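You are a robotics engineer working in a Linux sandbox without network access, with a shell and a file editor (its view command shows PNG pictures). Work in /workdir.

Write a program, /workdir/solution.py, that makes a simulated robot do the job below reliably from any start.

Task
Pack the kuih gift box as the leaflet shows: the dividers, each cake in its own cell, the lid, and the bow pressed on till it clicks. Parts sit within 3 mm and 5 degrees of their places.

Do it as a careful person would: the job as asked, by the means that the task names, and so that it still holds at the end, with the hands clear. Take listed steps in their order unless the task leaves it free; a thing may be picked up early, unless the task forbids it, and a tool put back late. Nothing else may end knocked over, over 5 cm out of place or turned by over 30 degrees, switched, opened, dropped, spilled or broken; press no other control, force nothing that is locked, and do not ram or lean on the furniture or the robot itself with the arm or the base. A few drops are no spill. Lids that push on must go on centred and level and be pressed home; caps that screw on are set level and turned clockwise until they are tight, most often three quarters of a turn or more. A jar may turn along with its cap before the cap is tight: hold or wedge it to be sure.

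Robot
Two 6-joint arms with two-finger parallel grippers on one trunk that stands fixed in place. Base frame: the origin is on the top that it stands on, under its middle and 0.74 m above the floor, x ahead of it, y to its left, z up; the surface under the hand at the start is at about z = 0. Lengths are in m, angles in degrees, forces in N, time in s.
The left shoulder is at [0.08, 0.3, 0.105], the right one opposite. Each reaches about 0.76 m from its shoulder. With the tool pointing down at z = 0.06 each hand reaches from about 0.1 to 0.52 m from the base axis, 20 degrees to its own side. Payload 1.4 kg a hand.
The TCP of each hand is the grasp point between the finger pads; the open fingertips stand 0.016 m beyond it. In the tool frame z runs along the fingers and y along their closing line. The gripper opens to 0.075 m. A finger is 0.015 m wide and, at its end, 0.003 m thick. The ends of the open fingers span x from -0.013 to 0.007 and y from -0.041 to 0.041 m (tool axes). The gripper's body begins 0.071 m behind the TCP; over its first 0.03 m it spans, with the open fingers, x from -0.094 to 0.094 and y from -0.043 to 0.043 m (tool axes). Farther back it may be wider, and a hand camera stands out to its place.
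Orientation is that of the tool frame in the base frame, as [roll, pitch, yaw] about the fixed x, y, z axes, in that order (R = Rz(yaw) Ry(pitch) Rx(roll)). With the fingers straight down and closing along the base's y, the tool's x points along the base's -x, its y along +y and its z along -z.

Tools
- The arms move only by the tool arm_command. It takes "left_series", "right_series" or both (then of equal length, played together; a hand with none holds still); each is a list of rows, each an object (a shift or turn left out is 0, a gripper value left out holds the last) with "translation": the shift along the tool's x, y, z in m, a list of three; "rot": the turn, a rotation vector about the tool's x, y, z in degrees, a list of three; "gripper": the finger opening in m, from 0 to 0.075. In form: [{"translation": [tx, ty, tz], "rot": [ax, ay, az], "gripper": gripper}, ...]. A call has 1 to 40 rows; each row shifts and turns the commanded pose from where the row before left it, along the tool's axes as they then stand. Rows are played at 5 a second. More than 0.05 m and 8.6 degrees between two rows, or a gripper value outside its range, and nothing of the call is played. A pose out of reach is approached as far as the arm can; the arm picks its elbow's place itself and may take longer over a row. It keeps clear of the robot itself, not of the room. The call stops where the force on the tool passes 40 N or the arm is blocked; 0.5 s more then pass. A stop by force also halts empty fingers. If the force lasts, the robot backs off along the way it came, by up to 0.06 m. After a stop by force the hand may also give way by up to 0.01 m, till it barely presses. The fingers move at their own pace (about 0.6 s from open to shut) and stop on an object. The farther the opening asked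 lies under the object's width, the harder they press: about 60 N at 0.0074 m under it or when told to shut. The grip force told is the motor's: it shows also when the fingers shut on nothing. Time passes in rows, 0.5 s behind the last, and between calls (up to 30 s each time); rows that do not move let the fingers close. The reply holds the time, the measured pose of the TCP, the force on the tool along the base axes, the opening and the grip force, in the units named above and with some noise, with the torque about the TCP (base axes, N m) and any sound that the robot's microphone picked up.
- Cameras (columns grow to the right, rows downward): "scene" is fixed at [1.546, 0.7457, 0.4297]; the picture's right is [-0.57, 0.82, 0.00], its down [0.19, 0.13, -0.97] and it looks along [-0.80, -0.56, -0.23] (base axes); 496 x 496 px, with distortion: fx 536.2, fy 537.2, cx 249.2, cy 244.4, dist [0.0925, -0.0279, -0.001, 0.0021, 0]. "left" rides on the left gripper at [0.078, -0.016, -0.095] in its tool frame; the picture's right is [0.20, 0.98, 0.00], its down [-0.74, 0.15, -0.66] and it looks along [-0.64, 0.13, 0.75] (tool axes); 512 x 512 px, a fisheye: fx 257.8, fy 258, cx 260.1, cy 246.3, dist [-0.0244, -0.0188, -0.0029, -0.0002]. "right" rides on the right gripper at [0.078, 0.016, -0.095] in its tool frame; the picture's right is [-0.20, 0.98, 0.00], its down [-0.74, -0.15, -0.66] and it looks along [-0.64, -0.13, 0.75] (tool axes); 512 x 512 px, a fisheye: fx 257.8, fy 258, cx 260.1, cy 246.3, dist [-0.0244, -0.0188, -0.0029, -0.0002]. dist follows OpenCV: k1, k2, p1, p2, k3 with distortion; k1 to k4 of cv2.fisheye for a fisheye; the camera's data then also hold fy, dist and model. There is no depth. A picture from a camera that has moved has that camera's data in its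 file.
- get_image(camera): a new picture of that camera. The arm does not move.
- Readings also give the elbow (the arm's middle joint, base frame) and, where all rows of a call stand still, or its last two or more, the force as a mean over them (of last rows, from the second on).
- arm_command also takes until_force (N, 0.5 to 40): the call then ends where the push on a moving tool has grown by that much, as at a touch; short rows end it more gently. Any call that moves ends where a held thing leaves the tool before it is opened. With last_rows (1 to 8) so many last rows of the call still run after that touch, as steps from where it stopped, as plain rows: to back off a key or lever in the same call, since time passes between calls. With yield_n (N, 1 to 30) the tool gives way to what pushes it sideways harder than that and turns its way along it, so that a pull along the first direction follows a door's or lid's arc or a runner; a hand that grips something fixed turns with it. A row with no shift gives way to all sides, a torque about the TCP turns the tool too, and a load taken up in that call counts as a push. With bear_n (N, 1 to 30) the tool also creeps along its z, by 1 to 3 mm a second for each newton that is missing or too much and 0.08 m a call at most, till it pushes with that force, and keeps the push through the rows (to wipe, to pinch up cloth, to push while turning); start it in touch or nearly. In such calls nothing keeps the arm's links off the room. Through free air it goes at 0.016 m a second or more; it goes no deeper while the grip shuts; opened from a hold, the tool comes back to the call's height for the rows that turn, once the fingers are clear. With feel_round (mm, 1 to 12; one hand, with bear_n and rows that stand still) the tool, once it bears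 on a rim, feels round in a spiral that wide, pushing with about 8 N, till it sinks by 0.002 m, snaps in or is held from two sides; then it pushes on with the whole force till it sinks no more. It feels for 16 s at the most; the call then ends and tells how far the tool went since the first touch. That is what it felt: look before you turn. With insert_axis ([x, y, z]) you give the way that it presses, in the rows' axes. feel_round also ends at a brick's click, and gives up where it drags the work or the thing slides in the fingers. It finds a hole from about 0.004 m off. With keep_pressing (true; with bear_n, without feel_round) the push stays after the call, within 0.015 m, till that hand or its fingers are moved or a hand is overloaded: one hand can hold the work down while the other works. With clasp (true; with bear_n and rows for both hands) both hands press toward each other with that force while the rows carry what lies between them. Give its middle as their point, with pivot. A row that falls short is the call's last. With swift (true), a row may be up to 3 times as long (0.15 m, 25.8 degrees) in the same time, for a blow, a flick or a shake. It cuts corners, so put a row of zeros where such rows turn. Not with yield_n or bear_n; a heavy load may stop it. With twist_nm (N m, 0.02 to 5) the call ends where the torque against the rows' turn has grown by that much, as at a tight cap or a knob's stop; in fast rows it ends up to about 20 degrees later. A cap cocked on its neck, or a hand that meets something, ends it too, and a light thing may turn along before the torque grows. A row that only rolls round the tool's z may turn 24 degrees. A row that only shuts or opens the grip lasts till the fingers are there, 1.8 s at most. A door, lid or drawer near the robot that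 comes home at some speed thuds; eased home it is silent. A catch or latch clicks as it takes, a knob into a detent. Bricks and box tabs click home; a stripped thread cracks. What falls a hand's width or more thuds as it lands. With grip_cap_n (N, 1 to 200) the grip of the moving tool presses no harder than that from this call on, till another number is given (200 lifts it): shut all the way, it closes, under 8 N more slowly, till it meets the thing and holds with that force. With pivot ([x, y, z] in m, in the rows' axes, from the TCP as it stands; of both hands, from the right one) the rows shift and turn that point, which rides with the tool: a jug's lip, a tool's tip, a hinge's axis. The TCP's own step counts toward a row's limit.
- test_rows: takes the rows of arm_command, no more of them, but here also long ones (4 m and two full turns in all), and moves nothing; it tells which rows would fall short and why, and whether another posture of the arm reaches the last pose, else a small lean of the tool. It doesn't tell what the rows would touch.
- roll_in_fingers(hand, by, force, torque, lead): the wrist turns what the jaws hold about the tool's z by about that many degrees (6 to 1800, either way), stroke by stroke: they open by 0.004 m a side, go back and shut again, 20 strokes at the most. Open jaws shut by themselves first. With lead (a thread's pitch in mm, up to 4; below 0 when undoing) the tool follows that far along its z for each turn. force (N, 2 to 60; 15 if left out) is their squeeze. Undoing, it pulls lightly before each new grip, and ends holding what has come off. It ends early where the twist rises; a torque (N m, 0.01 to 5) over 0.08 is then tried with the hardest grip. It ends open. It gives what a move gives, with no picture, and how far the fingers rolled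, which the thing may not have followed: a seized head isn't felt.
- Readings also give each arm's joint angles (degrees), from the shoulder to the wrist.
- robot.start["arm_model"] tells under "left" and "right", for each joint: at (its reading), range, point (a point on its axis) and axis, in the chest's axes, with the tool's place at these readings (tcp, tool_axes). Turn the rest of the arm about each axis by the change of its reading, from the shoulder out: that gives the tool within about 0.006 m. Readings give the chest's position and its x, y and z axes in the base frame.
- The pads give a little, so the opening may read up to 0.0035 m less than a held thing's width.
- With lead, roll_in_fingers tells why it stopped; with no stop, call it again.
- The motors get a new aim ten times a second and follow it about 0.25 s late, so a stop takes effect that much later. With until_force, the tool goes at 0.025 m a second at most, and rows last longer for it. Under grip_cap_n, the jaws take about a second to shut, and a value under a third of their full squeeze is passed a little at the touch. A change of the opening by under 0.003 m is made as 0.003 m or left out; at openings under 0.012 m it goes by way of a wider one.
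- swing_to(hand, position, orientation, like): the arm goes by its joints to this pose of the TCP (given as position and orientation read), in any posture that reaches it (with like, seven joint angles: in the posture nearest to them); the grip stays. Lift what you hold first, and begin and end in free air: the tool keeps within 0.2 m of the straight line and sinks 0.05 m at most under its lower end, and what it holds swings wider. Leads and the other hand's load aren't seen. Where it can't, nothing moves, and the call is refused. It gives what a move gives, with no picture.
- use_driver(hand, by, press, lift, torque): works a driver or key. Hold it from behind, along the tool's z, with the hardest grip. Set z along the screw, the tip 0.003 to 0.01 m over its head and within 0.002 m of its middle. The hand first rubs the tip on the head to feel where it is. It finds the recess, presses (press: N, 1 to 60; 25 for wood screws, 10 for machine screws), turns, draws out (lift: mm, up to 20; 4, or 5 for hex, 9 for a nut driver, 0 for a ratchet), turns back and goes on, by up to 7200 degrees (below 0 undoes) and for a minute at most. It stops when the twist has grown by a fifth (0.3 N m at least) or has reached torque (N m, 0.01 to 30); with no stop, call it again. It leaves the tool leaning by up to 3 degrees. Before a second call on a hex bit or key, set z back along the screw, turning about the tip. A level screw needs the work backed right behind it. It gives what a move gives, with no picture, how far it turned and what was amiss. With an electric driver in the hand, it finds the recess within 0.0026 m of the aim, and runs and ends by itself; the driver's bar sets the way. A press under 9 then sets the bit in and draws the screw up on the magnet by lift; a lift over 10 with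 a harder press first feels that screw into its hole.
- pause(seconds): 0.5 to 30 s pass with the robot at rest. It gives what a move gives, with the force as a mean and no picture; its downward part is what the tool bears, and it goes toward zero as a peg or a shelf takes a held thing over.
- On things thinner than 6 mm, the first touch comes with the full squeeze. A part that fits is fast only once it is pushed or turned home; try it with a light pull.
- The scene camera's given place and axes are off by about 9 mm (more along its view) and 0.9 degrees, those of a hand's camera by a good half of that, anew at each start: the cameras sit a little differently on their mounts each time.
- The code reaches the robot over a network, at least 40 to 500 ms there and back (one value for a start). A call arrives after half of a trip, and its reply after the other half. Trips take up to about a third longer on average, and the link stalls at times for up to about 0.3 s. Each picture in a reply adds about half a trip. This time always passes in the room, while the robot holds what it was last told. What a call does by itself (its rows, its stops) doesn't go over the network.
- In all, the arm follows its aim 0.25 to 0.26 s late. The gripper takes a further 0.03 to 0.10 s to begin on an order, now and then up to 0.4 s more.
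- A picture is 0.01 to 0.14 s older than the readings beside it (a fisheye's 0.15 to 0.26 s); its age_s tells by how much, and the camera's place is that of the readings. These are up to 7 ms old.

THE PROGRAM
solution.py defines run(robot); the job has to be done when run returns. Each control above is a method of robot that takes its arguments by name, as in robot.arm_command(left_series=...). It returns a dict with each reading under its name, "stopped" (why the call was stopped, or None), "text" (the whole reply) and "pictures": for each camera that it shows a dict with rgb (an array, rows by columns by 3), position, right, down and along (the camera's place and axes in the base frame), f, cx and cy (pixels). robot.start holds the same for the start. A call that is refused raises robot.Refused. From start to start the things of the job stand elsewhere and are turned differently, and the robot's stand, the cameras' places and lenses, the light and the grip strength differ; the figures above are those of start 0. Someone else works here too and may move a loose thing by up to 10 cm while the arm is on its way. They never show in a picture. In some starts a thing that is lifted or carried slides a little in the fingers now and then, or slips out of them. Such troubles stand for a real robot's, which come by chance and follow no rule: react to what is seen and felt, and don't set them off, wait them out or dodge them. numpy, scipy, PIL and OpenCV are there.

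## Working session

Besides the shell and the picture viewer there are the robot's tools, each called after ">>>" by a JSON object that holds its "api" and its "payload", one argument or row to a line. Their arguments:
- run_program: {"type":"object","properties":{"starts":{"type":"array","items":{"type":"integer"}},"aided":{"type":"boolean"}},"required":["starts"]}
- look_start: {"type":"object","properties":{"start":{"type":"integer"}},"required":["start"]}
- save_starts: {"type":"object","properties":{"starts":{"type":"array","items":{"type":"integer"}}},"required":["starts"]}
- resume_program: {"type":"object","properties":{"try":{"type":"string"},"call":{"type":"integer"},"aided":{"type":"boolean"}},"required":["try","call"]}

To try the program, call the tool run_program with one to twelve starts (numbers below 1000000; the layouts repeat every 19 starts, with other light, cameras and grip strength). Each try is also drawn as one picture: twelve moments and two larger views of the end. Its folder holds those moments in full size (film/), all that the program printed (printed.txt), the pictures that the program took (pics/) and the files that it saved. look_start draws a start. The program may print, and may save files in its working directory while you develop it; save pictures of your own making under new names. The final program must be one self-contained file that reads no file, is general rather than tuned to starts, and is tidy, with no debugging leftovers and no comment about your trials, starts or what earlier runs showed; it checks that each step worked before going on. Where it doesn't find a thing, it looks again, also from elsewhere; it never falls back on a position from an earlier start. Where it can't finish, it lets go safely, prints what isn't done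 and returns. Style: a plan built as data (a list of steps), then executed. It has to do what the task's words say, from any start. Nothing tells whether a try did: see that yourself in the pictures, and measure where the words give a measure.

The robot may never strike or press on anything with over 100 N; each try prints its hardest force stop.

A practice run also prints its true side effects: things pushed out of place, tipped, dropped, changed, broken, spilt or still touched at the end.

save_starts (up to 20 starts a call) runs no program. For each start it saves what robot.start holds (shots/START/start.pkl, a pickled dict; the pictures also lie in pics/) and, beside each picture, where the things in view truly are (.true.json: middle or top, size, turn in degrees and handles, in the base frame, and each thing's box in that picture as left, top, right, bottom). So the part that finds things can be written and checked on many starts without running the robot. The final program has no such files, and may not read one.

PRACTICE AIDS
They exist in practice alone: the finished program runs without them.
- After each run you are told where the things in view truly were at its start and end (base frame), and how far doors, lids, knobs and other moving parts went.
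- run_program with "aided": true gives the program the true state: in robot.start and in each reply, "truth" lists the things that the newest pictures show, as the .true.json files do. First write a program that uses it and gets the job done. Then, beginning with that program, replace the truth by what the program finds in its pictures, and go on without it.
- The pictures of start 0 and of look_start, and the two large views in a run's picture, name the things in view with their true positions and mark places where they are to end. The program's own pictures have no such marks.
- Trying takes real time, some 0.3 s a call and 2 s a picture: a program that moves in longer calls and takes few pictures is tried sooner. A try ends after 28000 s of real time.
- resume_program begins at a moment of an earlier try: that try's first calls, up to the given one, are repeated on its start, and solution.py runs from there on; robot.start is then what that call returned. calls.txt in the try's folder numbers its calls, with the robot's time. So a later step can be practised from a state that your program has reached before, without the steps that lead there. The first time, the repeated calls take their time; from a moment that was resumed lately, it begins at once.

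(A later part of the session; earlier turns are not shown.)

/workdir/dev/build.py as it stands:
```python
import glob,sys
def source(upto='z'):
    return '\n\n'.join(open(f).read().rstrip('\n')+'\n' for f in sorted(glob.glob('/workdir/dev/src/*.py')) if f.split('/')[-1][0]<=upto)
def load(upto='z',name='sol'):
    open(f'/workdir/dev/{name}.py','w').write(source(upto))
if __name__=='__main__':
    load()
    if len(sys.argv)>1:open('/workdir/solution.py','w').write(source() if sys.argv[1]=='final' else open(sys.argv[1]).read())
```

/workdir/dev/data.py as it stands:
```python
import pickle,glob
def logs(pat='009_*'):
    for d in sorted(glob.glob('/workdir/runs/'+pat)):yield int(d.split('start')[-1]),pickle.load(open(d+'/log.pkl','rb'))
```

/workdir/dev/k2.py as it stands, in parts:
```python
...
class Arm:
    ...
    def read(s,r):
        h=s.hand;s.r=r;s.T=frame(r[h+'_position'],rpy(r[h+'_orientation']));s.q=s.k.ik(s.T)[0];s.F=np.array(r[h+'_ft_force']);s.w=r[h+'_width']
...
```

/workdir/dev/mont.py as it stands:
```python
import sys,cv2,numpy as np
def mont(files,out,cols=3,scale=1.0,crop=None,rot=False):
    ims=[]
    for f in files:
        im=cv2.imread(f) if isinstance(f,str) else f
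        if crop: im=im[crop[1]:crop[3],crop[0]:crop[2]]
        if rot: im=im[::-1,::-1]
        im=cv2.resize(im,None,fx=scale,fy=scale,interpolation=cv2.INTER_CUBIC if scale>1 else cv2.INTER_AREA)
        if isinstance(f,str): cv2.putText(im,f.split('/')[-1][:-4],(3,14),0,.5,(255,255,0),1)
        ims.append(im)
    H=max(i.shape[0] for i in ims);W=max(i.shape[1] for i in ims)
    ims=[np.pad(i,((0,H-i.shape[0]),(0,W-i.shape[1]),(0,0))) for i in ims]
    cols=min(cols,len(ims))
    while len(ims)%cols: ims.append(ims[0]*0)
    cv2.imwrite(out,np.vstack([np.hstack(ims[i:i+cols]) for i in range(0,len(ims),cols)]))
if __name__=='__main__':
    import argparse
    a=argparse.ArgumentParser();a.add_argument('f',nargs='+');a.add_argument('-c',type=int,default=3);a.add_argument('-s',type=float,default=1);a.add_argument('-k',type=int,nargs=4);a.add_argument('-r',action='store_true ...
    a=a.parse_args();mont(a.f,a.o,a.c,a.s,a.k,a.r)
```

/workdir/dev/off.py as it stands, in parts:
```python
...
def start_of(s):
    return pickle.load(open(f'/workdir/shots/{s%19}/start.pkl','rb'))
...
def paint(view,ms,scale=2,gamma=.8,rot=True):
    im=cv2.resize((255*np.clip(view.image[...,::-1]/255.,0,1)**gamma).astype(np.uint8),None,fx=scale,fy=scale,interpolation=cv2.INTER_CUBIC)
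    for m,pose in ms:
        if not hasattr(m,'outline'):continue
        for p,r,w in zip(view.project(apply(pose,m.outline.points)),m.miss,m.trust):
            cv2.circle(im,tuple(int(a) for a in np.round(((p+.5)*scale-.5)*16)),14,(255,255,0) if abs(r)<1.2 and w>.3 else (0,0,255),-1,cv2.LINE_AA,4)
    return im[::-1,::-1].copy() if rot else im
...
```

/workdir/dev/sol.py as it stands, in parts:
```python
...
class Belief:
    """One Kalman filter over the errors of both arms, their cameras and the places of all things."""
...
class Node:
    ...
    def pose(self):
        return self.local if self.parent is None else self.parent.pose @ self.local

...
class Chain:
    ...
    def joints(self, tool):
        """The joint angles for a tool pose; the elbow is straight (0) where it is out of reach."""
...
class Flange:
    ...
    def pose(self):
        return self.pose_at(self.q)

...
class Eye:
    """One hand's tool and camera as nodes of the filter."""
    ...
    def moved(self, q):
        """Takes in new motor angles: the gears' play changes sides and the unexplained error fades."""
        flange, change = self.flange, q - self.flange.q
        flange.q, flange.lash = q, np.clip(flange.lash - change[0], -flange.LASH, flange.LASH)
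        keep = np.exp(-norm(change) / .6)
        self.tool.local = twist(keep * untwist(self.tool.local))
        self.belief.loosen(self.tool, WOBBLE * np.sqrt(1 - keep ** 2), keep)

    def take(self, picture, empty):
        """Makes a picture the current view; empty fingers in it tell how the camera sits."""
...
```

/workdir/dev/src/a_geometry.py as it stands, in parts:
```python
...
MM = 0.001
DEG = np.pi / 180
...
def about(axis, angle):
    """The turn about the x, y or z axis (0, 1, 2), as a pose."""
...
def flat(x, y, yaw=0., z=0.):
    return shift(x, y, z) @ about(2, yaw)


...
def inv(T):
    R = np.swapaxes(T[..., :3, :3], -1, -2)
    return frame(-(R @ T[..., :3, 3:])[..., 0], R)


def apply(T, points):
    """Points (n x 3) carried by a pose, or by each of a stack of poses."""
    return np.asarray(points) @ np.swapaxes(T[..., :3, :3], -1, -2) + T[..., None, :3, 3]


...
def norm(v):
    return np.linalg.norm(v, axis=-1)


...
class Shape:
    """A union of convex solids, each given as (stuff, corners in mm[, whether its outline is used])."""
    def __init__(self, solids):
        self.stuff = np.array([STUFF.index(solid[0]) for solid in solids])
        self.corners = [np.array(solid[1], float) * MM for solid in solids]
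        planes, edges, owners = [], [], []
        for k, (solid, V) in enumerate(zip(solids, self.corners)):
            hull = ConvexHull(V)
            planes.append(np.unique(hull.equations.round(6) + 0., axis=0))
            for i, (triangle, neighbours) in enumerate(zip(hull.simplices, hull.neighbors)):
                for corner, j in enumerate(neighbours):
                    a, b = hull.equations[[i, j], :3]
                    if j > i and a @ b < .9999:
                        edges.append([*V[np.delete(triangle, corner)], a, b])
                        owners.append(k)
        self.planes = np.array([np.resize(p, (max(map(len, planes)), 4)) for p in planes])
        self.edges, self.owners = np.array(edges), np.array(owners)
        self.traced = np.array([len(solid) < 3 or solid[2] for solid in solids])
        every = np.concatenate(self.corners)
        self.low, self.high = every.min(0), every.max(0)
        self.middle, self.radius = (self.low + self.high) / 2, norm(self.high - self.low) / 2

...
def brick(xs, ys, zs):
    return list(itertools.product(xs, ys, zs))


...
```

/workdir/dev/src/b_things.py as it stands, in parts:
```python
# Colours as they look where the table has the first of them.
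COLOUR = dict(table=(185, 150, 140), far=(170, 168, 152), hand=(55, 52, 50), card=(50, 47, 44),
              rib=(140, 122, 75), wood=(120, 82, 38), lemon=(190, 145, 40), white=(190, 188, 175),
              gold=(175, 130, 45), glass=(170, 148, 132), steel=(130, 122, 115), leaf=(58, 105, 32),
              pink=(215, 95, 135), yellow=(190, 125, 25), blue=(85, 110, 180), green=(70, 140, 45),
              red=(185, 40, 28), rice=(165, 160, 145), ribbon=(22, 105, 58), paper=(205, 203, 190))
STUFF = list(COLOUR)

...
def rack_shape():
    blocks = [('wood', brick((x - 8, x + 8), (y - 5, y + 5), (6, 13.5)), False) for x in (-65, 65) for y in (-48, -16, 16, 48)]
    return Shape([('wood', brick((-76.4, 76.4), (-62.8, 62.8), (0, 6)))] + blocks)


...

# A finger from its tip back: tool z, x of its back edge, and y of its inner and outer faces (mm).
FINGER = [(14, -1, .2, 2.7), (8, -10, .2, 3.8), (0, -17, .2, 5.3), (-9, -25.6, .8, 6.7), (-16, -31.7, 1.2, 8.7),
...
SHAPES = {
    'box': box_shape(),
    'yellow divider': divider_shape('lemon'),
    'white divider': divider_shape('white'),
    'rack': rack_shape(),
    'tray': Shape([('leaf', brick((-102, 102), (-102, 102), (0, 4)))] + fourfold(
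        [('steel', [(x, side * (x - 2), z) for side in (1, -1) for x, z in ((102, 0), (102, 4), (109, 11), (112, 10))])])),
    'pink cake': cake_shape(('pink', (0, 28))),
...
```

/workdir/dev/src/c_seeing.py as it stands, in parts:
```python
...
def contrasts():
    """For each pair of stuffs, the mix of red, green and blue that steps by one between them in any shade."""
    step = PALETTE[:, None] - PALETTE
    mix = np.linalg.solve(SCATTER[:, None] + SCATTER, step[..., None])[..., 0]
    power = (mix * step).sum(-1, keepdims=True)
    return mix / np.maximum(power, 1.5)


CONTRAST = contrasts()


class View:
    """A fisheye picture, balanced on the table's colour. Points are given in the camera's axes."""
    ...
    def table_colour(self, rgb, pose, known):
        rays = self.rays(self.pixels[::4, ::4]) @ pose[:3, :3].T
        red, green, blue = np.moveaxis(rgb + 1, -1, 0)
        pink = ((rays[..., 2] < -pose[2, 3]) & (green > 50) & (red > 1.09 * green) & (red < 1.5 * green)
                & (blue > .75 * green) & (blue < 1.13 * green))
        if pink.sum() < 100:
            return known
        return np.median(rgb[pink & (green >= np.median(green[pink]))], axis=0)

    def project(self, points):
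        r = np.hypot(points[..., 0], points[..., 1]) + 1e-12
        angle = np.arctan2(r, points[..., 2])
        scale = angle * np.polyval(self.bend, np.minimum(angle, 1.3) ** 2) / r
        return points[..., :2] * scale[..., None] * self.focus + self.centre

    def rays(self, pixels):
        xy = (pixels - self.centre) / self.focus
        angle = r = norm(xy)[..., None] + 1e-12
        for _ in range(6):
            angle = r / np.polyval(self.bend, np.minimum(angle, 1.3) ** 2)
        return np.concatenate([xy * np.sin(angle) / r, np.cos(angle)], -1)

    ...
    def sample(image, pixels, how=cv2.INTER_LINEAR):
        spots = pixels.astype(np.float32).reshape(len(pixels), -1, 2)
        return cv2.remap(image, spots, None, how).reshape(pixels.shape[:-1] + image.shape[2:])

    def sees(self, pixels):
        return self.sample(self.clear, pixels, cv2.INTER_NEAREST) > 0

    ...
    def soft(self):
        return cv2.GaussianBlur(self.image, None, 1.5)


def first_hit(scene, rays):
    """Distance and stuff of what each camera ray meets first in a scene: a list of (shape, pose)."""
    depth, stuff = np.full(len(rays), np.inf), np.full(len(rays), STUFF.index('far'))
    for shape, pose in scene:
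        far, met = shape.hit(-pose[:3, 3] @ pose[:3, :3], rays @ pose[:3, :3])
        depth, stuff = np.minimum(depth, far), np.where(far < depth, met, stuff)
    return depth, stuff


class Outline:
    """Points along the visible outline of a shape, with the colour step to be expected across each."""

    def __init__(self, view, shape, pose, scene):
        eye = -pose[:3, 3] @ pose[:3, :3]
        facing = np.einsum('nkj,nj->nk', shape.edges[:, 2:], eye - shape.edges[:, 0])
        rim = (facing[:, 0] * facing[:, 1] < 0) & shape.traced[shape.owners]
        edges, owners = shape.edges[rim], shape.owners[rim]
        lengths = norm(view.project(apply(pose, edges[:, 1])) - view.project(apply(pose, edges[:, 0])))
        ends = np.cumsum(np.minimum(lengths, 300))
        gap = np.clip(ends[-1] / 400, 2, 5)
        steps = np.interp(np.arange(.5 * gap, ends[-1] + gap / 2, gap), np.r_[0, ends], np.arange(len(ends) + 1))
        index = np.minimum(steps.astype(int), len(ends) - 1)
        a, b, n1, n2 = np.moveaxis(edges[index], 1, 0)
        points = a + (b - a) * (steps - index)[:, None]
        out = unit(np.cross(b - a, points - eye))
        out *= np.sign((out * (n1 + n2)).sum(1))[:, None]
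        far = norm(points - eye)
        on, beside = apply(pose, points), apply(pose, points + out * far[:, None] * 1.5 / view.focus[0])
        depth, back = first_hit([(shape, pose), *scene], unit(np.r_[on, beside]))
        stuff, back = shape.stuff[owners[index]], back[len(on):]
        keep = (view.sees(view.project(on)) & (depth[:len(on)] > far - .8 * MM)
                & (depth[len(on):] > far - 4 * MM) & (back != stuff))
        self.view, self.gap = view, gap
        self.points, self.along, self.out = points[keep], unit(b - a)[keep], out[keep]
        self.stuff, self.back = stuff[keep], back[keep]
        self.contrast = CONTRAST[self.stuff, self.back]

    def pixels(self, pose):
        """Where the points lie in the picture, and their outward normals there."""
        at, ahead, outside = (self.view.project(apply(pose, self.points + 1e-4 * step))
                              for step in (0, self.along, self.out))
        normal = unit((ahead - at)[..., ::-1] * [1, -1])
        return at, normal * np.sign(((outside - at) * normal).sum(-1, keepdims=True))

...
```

View /workdir/dev/lay.png

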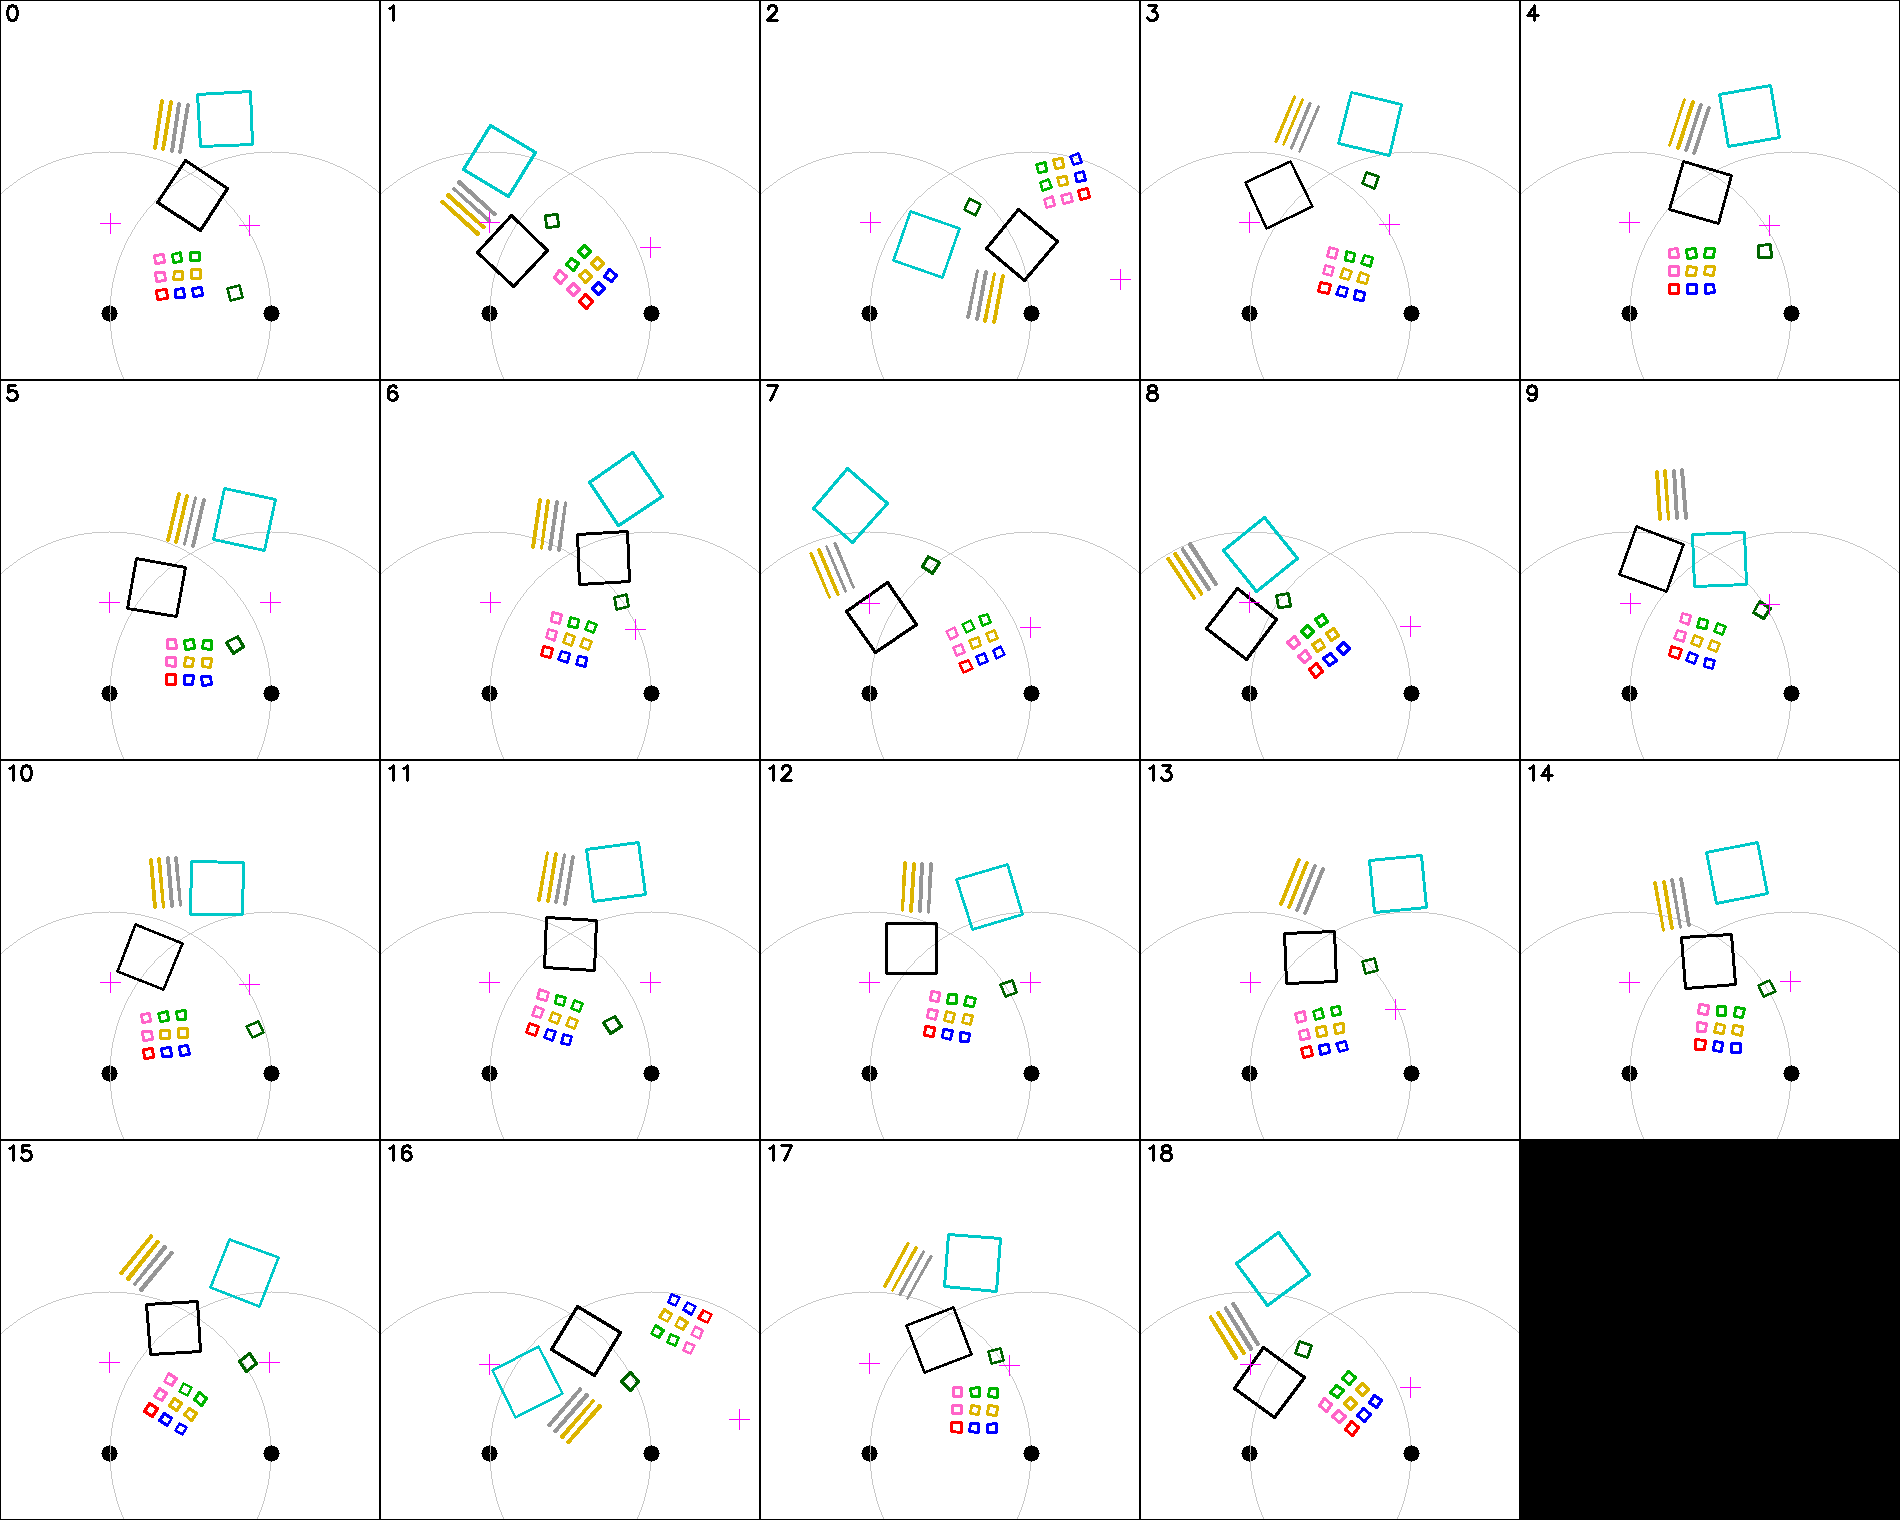

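```bash
cd /workdir && cat > /tmp/p1.py <<'EOF'
import re
p='/workdir/dev/src/a_geometry.py';s=open(p).read()
s=s.replace("        self.stuff = np.array([STUFF.index(solid[0]) for solid in solids])\n","        self.solids = solids\n        self.stuff = np.array([STUFF.index(solid[0]) for solid in solids])\n")
open(p,'w').write(s)
p='/workdir/dev/src/b_things.py';s=open(p).read()
a=s.index('COLOUR = dict');b=s.index('STUFF = list')
s=s[:a]+'''COLOUR = dict(table=(185, 150, 140), far=(170, 168, 152), hand=(55, 52, 50), card=(50, 47, 44),
              rib=(140, 122, 75), wood=(100, 70, 36), lemon=(165, 122, 38), white=(175, 168, 152),
              gold=(175, 130, 45), steel=(130, 122, 115), leaf=(58, 98, 35), pink=(205, 100, 135),
              yellow=(160, 115, 30), blue=(78, 98, 158), green=(74, 135, 48), red=(160, 40, 28),
              rice=(125, 122, 102), ribbon=(32, 100, 55), paper=(205, 203, 190), print=(95, 92, 82))
'''+s[b:]
s=s.replace('''# A finger from its tip back''','''def on_leaflet(u, v, out=0):
    """The point u mm from the leaflet's left edge and v mm up from its foot; x points out of its face."""
    return out - .485 * v, u - 214, .875 * v


STEP_PICTURES = [[(u + 102.5 * (k % 4), v - 88 * (k // 4)) for u, v in ((46, 249), (98, 237), (77, 191), (24, 207))]
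                 for k in range(7)]
PICTURES = STEP_PICTURES + [[(90, 87), (158, 72), (133, 12), (66, 32)], [(283, 12), (352, 12), (352, 81), (283, 81)]]


def leaflet_shape():
    board = [on_leaflet(*corner) for corner in brick((0, 428), (0, 303), (-3, 0))]
    return Shape([('paper', board)] + [('print', [on_leaflet(u, v, out) for u, v in picture for out in (0, .3)])
                                       for picture in PICTURES])


# A finger from its tip back''')
s=s.replace("""    'rack': rack_shape(),
""","""    'rack': rack_shape(),
    'leaflet': leaflet_shape(),
""")
s+='''
SLOTS = [('yellow divider', -48), ('yellow divider', -16), ('white divider', 16), ('white divider', 48)]
SHAPES['full rack'] = Shape(SHAPES['rack'].solids + [(stuff, np.add(corners, (0, y, 6)))
                                                     for kind, y in SLOTS for stuff, corners in SHAPES[kind].solids])


def square(half, z, count=4):
    """Points spread along the sides of a square."""
    side = [(half, y, z) for y in np.linspace(-half, half, 2 * count + 1)[1::2]]
    return np.concatenate([apply(about(2, k * np.pi / 2), side) for k in range(4)])


def cake_look(tint):
    return 0, [(tint, 1, square(8, 26, 2)), (tint, .6, brick([16], (-8, 8), (5, 22))), (tint, -.7, square(36, 14, 3))]


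def divider_look(tint):
    along = np.linspace(-80, 80, 9)
    return 180, [(tint, 1, brick(along, [0], [17])), (tint, -.5, brick(along, (-17, 17), [17])),
                 (tint, -.3, brick((-110, 110), [0], [17]))]


# How each kind is first spotted: the turn after which it repeats (0: taken as facing the camera), and
# rows of (tint, weight, points in mm) that have that tint or, with a weight below zero, lack it.
LOOKS = {
    'box': (90, [('dark', .4, square(40, 20, 1)), ('dark', .6, square(80, 30)), ('dark', -.8, square(108, 38))]),
    'tray': (90, [('green', .5, square(33, 4, 2)), ('green', .5, square(92, 4, 6)), ('green', -.8, square(120, 8, 6))]),
    'full rack': (360, [('yellow', .6, brick((-50, -25, 0, 25, 50), (-48, -16), [20])),
                        ('pale', .6, brick((-70, -35, 0, 35, 70), (16, 48), [20])),
                        ('table', .3, brick((-110, 110), (-48, 0, 48), [10]) + brick((-50, 0, 50), (-85, 85), [5]))]),
    'lid': (90, [('gilt', .4, square(3, 24, 1)), ('gilt', 1, square(91, 16, 8)), ('gilt', -.7, square(60, 16))]),
    'leaflet': (360, [('paper', .5, [on_leaflet(u, v) for u in (20, 214, 400) for v in (15, 60, 280)]),
                      ('paper', -.8, [on_leaflet(*np.mean(picture, 0)) for picture in PICTURES]),
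                      ('paper', .5, [on_leaflet(*np.mean(picture, 0) + (du, 0)) for picture in PICTURES for du in (-50, 50)]),
                      ('table', .3, [(25, y, 0) for y in range(-200, 201, 50)])]),
    'bow': (0, [('ribbon', 1, square(9, 27, 2)), ('ribbon', -.4, square(40, 20, 3)), ('green', -.5, square(40, 20, 3))]),
    'green cake': (0, [('green', .6, square(8, 28, 2)), ('pale', .6, brick([16], (-8, 0, 8), (5, 10))),
                       ('bright', .6, square(8, 28, 2)), ('bright', -.4, square(32, 20, 3))]),
    **{tint + ' cake': cake_look(tint) for tint in ('pink', 'yellow', 'blue', 'red')},
    'yellow divider': divider_look('yellow'),
    'white divider': divider_look('pale'),
}
'''
open(p,'w').write(s)
p='/workdir/dev/src/c_seeing.py';s=open(p).read()
s=s.replace('''        pink = ((rays[..., 2] < -pose[2, 3]) & (green > 50) & (red > 1.09 * green) & (red < 1.5 * green)
                & (blue > .75 * green) & (blue < 1.13 * green))''','''        pink = ((rays[..., 2] < -pose[2, 3]) & (green > 50) & (red > 1.06 * green) & (red < 1.5 * green)
                & (red * blue > 1.02 * green ** 2) & (blue < 1.15 * green))''')
s=s.replace('''CONTRAST = contrasts()
''','''CONTRAST = contrasts()
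HUES = dict(blue=(90, 165, .25), pink=(10, 65, .33), red=(-40, 10, .5), yellow=(-102, -45, .27),
            green=(-142, -102, .3), ribbon=(-178, -138, .3))    # from and to in degrees, least saturation
''')
s=s.replace('''        return cv2.GaussianBlur(self.image, None, 1.5)
''','''        return cv2.GaussianBlur(self.image, None, 1.5)

    @functools.cached_property
    def tints(self):
        """For each tint a picture that tells how much each pixel has it, from 0 to 1."""
        image = cv2.GaussianBlur(self.image, None, .7)
        red, green, blue = np.moveaxis(np.log(image + 8), -1, 0)
        warm, cool, light = red - green - .08, blue - green + .06, image.mean(-1)
        hue, strength = np.arctan2(cool, warm) / DEG, np.hypot(warm, cool)
        tints = {name: (hue > low) & (hue < high) & (strength > least) for name, (low, high, least) in HUES.items()}
        tints.update(table=(warm > .065) & (warm < .32) & (abs(cool + .03) < .14) & (light > 60),
                     dark=(light < 70) & (strength < .35), pale=(warm < .07) & (strength < .38) & (light > 55),
                     bright=np.clip(image[..., 1] / cv2.blur(image[..., 1], (25, 25)) - .8, 0, .5) * 2,
                     gilt=np.clip((cv2.medianBlur(cool, 5) + cv2.blur(cool, (15, 15))) / 2 - cool - .02, 0, .08) / .08)
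        tints['paper'] = tints['pale'] & (light > .7 * cv2.dilate(light, np.ones((31, 31))))
        return {name: cv2.GaussianBlur(tint.astype(np.float32), None, .8) for name, tint in tints.items()}

    def spot(self, look, camera, unexplained, places, count):
        """The likeliest poses, with their scores, of a thing with this look at the given places."""
        period, rows = look
        seen_from, free = inv(camera), unexplained.astype(np.float32)
        tints = {tint: self.tints[tint] * (free if weight > 0 else self.clear) for tint, weight, _ in rows}

        def rate(poses, rows):
            return sum(weight * self.sample(tints[tint], self.project(apply(seen_from @ poses, np.array(points) * MM)))
                       .mean(-1) for tint, weight, points in rows)

        places = places[self.sees(self.project(apply(seen_from, np.c_[places, places[:, :1] * 0 + .02]))[None])[0]]
        if not len(places):
            return []
        towards = np.arctan2(*(camera[:2, 3] - places).T[::-1])
        turns = np.arange(0, period, 6) * DEG if period else np.zeros(1)
        rough = np.max([np.concatenate([rate(flat(*places[part].T, towards[part] + turn), rows[:1])
                                        for part in np.array_split(np.arange(len(places)), 4)])
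                        for turn in turns[::10]], 0)
        keep = np.argsort(-rough)[:1500]
        keep = keep[rough[keep] > .3 * rows[0][1]]
        if not len(keep):
            return []
        poses = np.array([flat(*places[keep].T, turn if period else towards[keep]) for turn in turns])
        scores = np.array([rate(stack, rows) for stack in poses])
        poses, scores = poses[scores.argmax(0), np.arange(len(keep))], scores.max(0)
        found = []
        while len(found) < count and scores.max() > .3:
            found.append((poses[scores.argmax()], scores.max()))
            scores[norm(poses[:, :2, 3] - found[-1][0][:2, 3]) < .03] = 0
        return found
''')
open(p,'w').write(s)
EOF
python3 /tmp/p1.py && python3 dev/build.py && cd dev && time python3 det1.py
```

```text
Traceback (most recent call last):
  File "/workdir/dev/det1.py", line 15, in <module>
    t0=time.time();T=[t for t in th if t.kind==k.replace('full ','')];c=e.view.spot(look,e.camera.pose,e.view.clear,places,6);dt=time.time()-t0
                                                                        ~~~~~~~~~~~^^^^^^^^^^^^^^^^^^^^^^^^^^^^^^^^^^^^^^^^^^
  File "/workdir/dev/sol.py", line 382, in spot
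    places = places[self.sees(self.project(apply(seen_from, np.c_[places, places[:, :1] * 0 + .02]))[None])[0]]
                    ~~~~~~~~~^^^^^^^^^^^^^^^^^^^^^^^^^^^^^^^^^^^^^^^^^^^^^^^^^^^^^^^^^^^^^^^^^^^^^^^^^^^^^^
  File "/workdir/dev/sol.py", line 341, in sees
    return self.sample(self.clear, pixels, cv2.INTER_NEAREST) > 0
           ~~~~~~~~~~~^^^^^^^^^^^^^^^^^^^^^^^^^^^^^^^^^^^^^^^
  File "/workdir/dev/sol.py", line 338, in sample
    return cv2.remap(image, spots, None, how).reshape(pixels.shape[:-1] + image.shape[2:])
           ~~~~~~~~~^^^^^^^^^^^^^^^^^^^^^^^^^
cv2.error: OpenCV(4.12.0) /io/opencv/modules/imgproc/src/imgwarp.cpp:1713: error: (-215:Assertion failed) dst.cols < SHRT_MAX && dst.rows < SHRT_MAX && src.cols < SHRT_MAX && src.rows < SHRT_MAX in function 'remap'


real	0m0.727s
user	0m0.788s
sys	0m0.104s
```

```bash
cd /workdir && cat > /tmp/p2.py <<'EOF'
p='/workdir/dev/src/c_seeing.py';s=open(p).read()
s=s.replace('''        spots = pixels.astype(np.float32).reshape(len(pixels), -1, 2)
        return cv2.remap(image, spots, None, how).reshape(pixels.shape[:-1] + image.shape[2:])''','''        count = pixels.size // 2
        spots = np.zeros((count // 128 + 1, 128, 2), np.float32)
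        spots.reshape(-1, 2)[:count] = pixels.reshape(-1, 2)
        values = cv2.remap(image, spots, None, how).reshape((-1,) + image.shape[2:])
        return values[:count].reshape(pixels.shape[:-1] + image.shape[2:])''')
a=s.index("        places = places[self.sees(");b=s.index("        poses = np.array([flat(*places[keep]")
s=s[:a]+'''        places = places[self.sees(self.project(apply(seen_from, np.insert(places, 2, .02, 1))))]
        towards = np.arctan2(*(camera[:2, 3] - places).T[::-1])
        turns = np.arange(0, period, 6) * DEG if period else np.zeros(1)
        rough = np.max([rate(flat(*places.T, towards + turn), rows[:1]) for turn in turns[::8]], 0)
        keep = np.argsort(-rough)[:1500]
        keep = keep[rough[keep] > .3 * rows[0][1]]
        if not len(keep):
            return []
'''+s[b:]
open(p,'w').write(s)
EOF
python3 /tmp/p2.py && python3 dev/build.py && cd dev && time python3 det1.py
```

```text
20 0 0.72 [ 0.76 -0.02] -36 | 20 1 0.83 [ 0.49 -0.09] 144 | 20 2 0.67 [ 0.62 -0.21] -60 | 20 3 1.07 [ 0.54 -0.09] 126 | 20 4 0.61 [0.59 0.18] -156 | 20 5 0.50 [ 0.66 -0.4 ] 6 | 20 6 0.63 [ 0.56 -0.09] 120 | 20 7 0.93 [0.68 0.07] 132 | 20 8 1.23 [ 0.54 -0.08] 132 | 20 9 0.70 [ 0.53 -0.44] -144 | 20 10 0.64 [0.81 0.54] -132 | 20 12 0.61 [0.87 0.04] 96 | 20 14 0.65 [ 0.66 -0.14] 156 | 20 16 0.45 [0.78 0.3 ] -48 | 20 18 0.79 [ 0.75 -0.02] 108 | 20 20 0.56 [ 0.84 -0.11] -6 | 20 22 1.11 [ 0.51 -0.08] 138 | 
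21 0 0.39 [0.69 0.34] -6 | 21 1 0.35 [0.79 0.25] 0 | 21 2 1.25 [ 0.73 -0.17] -132 | 21 3 0.50 [ 0.86 -0.24] -54 | 21 4 0.63 [ 0.75 -0.2 ] -132 | 21 5 0.96 [ 0.72 -0.17] -120 | 21 6 0.61 [ 0.74 -0.15] -138 | 21 7 1.18 [ 0.7  -0.15] -132 | 21 8 0.42 [0.99 0.45] 78 | 21 9 0.66 [0.69 0.07] 6 | 21 10 0.46 [0.68 0.17] -126 | 21 12 0.40 [0.59 0.39] 162 | 21 14 0.64 [ 0.59 -0.61] 84 | 21 16 0.85 [ 0.72 -0.15] -132 | 21 18 0.69 [ 0.83 -0.24] -132 | 21 20 0.70 [ 0.78 -0.18] -138 | 21 22 1.02 [ 0.72 -0.17] -132 | 
25 0 0.47 [0.9  0.65] -138 | 25 1 0.59 [ 0.48 -0.41] -90 | 25 2 0.61 [ 0.25 -0.45] -60 | 25 3 0.77 [ 0.6  -0.32] -48 | 25 4 0.52 [0.45 0.67] -132 | 25 5 0.64 [ 0.94 -0.57] 30 | 25 6 0.73 [ 0.58 -0.24] 102 | 25 7 0.71 [-0.01  0.32] -66 | 25 8 0.70 [0.66 0.39] -90 | 25 9 0.68 [0.77 0.38] -84 | 25 10 0.60 [0.9  0.35] -84 | 25 12 0.62 [ 0.99 -0.09] -42 | 25 14 0.76 [ 0.43 -0.41] -60 | 25 16 0.56 [ 0.35 -0.24] 108 | 25 18 0.58 [ 0.99 -0.28] -66 | 25 20 0.51 [ 0.43 -0.25] 72 | 25 22 0.50 [0.98 0.32] -72 | 
26 0 0.85 [0.69 0.07] -6 | 26 1 1.07 [ 0.53 -0.07] 138 | 26 2 0.97 [ 0.56 -0.06] 132 | 26 3 1.18 [ 0.52 -0.08] 144 | 26 4 0.56 [0.96 0.21] -132 | 26 5 0.56 [ 0.67 -0.42] -168 | 26 6 0.59 [0.29 0.6 ] -42 | 26 7 1.08 [ 0.53 -0.05] 132 | 26 8 1.24 [ 0.55 -0.06] 138 | 26 9 0.62 [ 0.56 -0.44] -138 | 26 10 0.57 [0.98 0.48] -120 | 26 12 0.47 [0.97 0.11] 174 | 26 14 0.38 [ 0.87 -0.5 ] 66 | 26 16 0.38 [ 0.45 -0.53] 78 | 26 18 0.61 [0.8  0.62] -132 | 26 20 0.60 [ 0.83 -0.05] -48 | 26 22 0.63 [ 0.95 -0.09] 174 | 
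28 0 0.44 [0.55 0.66] -126 | 28 1 0.54 [0.72 0.45] -90 | 28 2 0.53 [ 0.43 -0.41] -48 | 28 3 1.21 [ 0.5  -0.27] 90 | 28 4 0.49 [0.52 0.7 ] -126 | 28 5 0.67 [0.98 0.41] -90 | 28 6 1.20 [ 0.5  -0.26] 90 | 28 7 0.68 [-0.    0.33] -60 | 28 8 0.74 [0.77 0.44] -90 | 28 9 0.66 [0.84 0.42] -90 | 28 10 0.62 [ 0.68 -0.41] -102 | 28 12 0.61 [0.96 0.27] -174 | 28 14 0.82 [ 0.59 -0.38] 102 | 28 16 0.51 [ 0.48 -0.27] 96 | 28 18 0.60 [ 0.74 -0.33] -24 | 28 20 0.50 [ 0.31 -0.25] 84 | 28 22 0.60 [ 0.5  -0.26] 90 | 
30 0 0.44 [0.92 0.46] 18 | 30 1 0.47 [0.57 0.4 ] -90 | 30 2 0.59 [ 0.74 -0.09] -66 | 30 3 1.29 [ 0.45 -0.3 ] 96 | 30 4 0.54 [0.53 0.58] 0 | 30 5 0.80 [ 0.57 -0.5 ] -48 | 30 6 0.68 [0.52 0.37] -84 | 30 7 0.73 [0.01 0.32] -60 | 30 8 0.71 [0.74 0.37] -84 | 30 9 1.08 [ 0.45 -0.32] 96 | 30 10 0.55 [0.97 0.23] -126 | 30 12 0.54 [0.93 0.13] -102 | 30 14 0.59 [ 0.26 -0.45] 144 | 30 16 0.96 [ 0.47 -0.32] 96 | 30 18 0.61 [ 0.9  -0.49] 102 | 30 20 0.66 [ 0.77 -0.51] -72 | 30 22 0.55 [0.59 0.22] -54 | 
34 0 0.40 [0.5  0.57] 6 | 34 1 0.44 [0.57 0.4 ] -90 | 34 2 0.85 [ 0.38 -0.27] 90 | 34 3 0.78 [ 0.59 -0.3 ] -30 | 34 4 0.51 [0.39 0.66] -144 | 34 5 0.61 [0.97 0.39] -90 | 34 6 0.72 [ 0.56 -0.27] 90 | 34 7 0.73 [-0.03  0.36] -108 | 34 8 0.65 [0.74 0.36] -90 | 34 9 0.72 [ 0.62 -0.35] -48 | 34 10 0.53 [ 0.53 -0.6 ] -114 | 34 12 0.67 [0.99 0.27] -120 | 34 14 0.59 [0.7  0.37] -84 | 34 16 0.58 [ 0.07 -0.53] 150 | 34 18 0.55 [0.97 0.12] -84 | 34 20 0.46 [ 0.41 -0.18] 162 | 34 22 0.56 [ 0.63 -0.46] 156 | 
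35 0 0.42 [0.77 0.27] 0 | 35 1 0.61 [ 0.98 -0.25] -114 | 35 2 0.90 [ 0.74 -0.05] -144 | 35 3 0.67 [0.86 0.13] -30 | 35 4 0.48 [0.79 0.46] 30 | 35 5 1.06 [ 0.67 -0.07] -126 | 35 6 0.58 [0.77 0.01] 24 | 35 7 0.97 [ 0.71 -0.05] -138 | 35 8 0.73 [0.75 0.01] 30 | 35 9 0.52 [0.66 0.19] 24 | 35 10 0.63 [ 0.83 -0.04] -144 | 35 12 0.44 [ 0.88 -0.51] -144 | 35 14 0.56 [ 0.54 -0.7 ] -114 | 35 16 0.51 [ 0.97 -0.44] -126 | 35 18 0.76 [0.9  0.07] -162 | 35 20 0.53 [0.96 0.  ] -24 | 35 22 0.49 [0.88 0.36] -126 | 
36 0 0.46 [0.58 0.51] 12 | 36 1 0.54 [0.72 0.45] -90 | 36 2 1.00 [ 0.35 -0.27] 96 | 36 3 0.62 [ 0.46 -0.47] -42 | 36 4 0.47 [0.68 0.61] 18 | 36 5 0.58 [ 0.5  -0.55] -168 | 36 6 0.79 [ 0.36 -0.26] 96 | 36 7 0.78 [-0.04  0.4 ] -108 | 36 8 0.65 [0.76 0.42] -90 | 36 9 0.66 [0.95 0.4 ] -72 | 36 10 0.56 [0.98 0.41] -102 | 36 12 0.67 [ 0.68 -0.5 ] 24 | 36 14 0.55 [ 0.9  -0.46] 12 | 36 16 0.75 [ 0.6  -0.27] 90 | 36 18 0.56 [ 0.92 -0.32] 150 | 36 20 0.55 [ 0.98 -0.51] 48 | 36 22 0.62 [ 0.77 -0.48] -60 | 
         box [13 19  5  1  1  0  0  0  0 17] err [12.81 18.42] yaw [ 3.56 29.64] score [0.68 0.8 ] false 489 [0.51 0.67] dt 0.08
        tray [16  2  1  0  0  0  0  0  0  3] err [ 7.09 11.92] yaw [2.78 9.18] score [0.54 0.71] false 267 [0.55 0.71] dt 0.05
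   full rack [62 11  2  1  0  2  0  0  0  5] err [ 9.7  17.46] yaw [2. 4.] score [0.95 1.29] false 498 [0.88 1.05] dt 0.24
         lid [73 11  1  3  0  2  0  0  0 16] err [2.87 8.2 ] yaw [1.22 4.15] score [0.49 0.68] false 800 [0.5  0.61] dt 0.06
         bow [85 11  0  0  1  0  0  0  0  0] err [ 4.1  14.95] yaw [0.26 0.47] score [0.9 1. ] false 317 [0.55 0.9 ] dt 0.02
  green cake [56 54  7  9  4  2  0  0  0 10] err [ 6.7  15.95] yaw [0.25 0.46] score [1.02 1.42] false 443 [0.95 1.36] dt 0.02
   pink cake [55 44 14 10  3  0  0  0  0  4] err [11.32 15.86] yaw [0.24 0.49] score [0.37 1.24] false 176 [0.47 1.1 ] dt 0.02
 yellow cake [55 48  8 10  4  1  0  0  0 13] err [ 9.01 16.05] yaw [0.27 0.47] score [1.17 1.54] false 682 [1.13 1.36] dt 0.02
   blue cake [44 44 11  7  0  2  0  0  0  5] err [ 9.43 14.61] yaw [0.26 0.47] score [0.84 1.5 ] false 154 [0.56 1.19] dt 0.02
    red cake [39  7  2  2  0  0  0  0  0  2] err [ 3.83 13.04] yaw [0.29 0.47] score [0.65 1.23] false 576 [1.06 1.4 ] dt 0.02
0.3625468085793888
real	2m53.295s
user	2m54.740s
sys	0m1.078s
```

```bash
cd /workdir/dev && cat > tint1.py <<'EOF'
from off import *
want=[tuple(map(int,a.split(':'))) for a in sys.argv[1:]];ims=[]
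C=dict(table=(120,120,170),pale=(200,200,200),paper=(255,255,255),dark=(50,50,50),blue=(255,60,0),pink=(200,80,255),red=(0,0,255),yellow=(0,220,255),green=(0,220,0),ribbon=(120,120,0))
for s,L in logs():
    for s2,i in want:
        if s2!=s:continue
        x=L[i];e=Eye(Belief(),x['hand'],start_of(s));e.moved(e.chain.joints(x['T']));e.opening=x['w'];e.take(x['pic'],True);v=e.view
        im=np.zeros((512,512,3))
        for k,c in C.items():t=v.tints[k][...,None];im=im*(1-t)+t*np.array(c)
        ims+=[paint(v,[],1),(im*v.clear[...,None]).astype(np.uint8)[::-1,::-1],np.dstack([(v.tints['gilt']*255).astype(np.uint8)]*3)[::-1,::-1]]
mont(ims,'v.png',3,1.15)
EOF
python3 tint1.py 20:1 25:1 35:7
```

```text
(no output)
```

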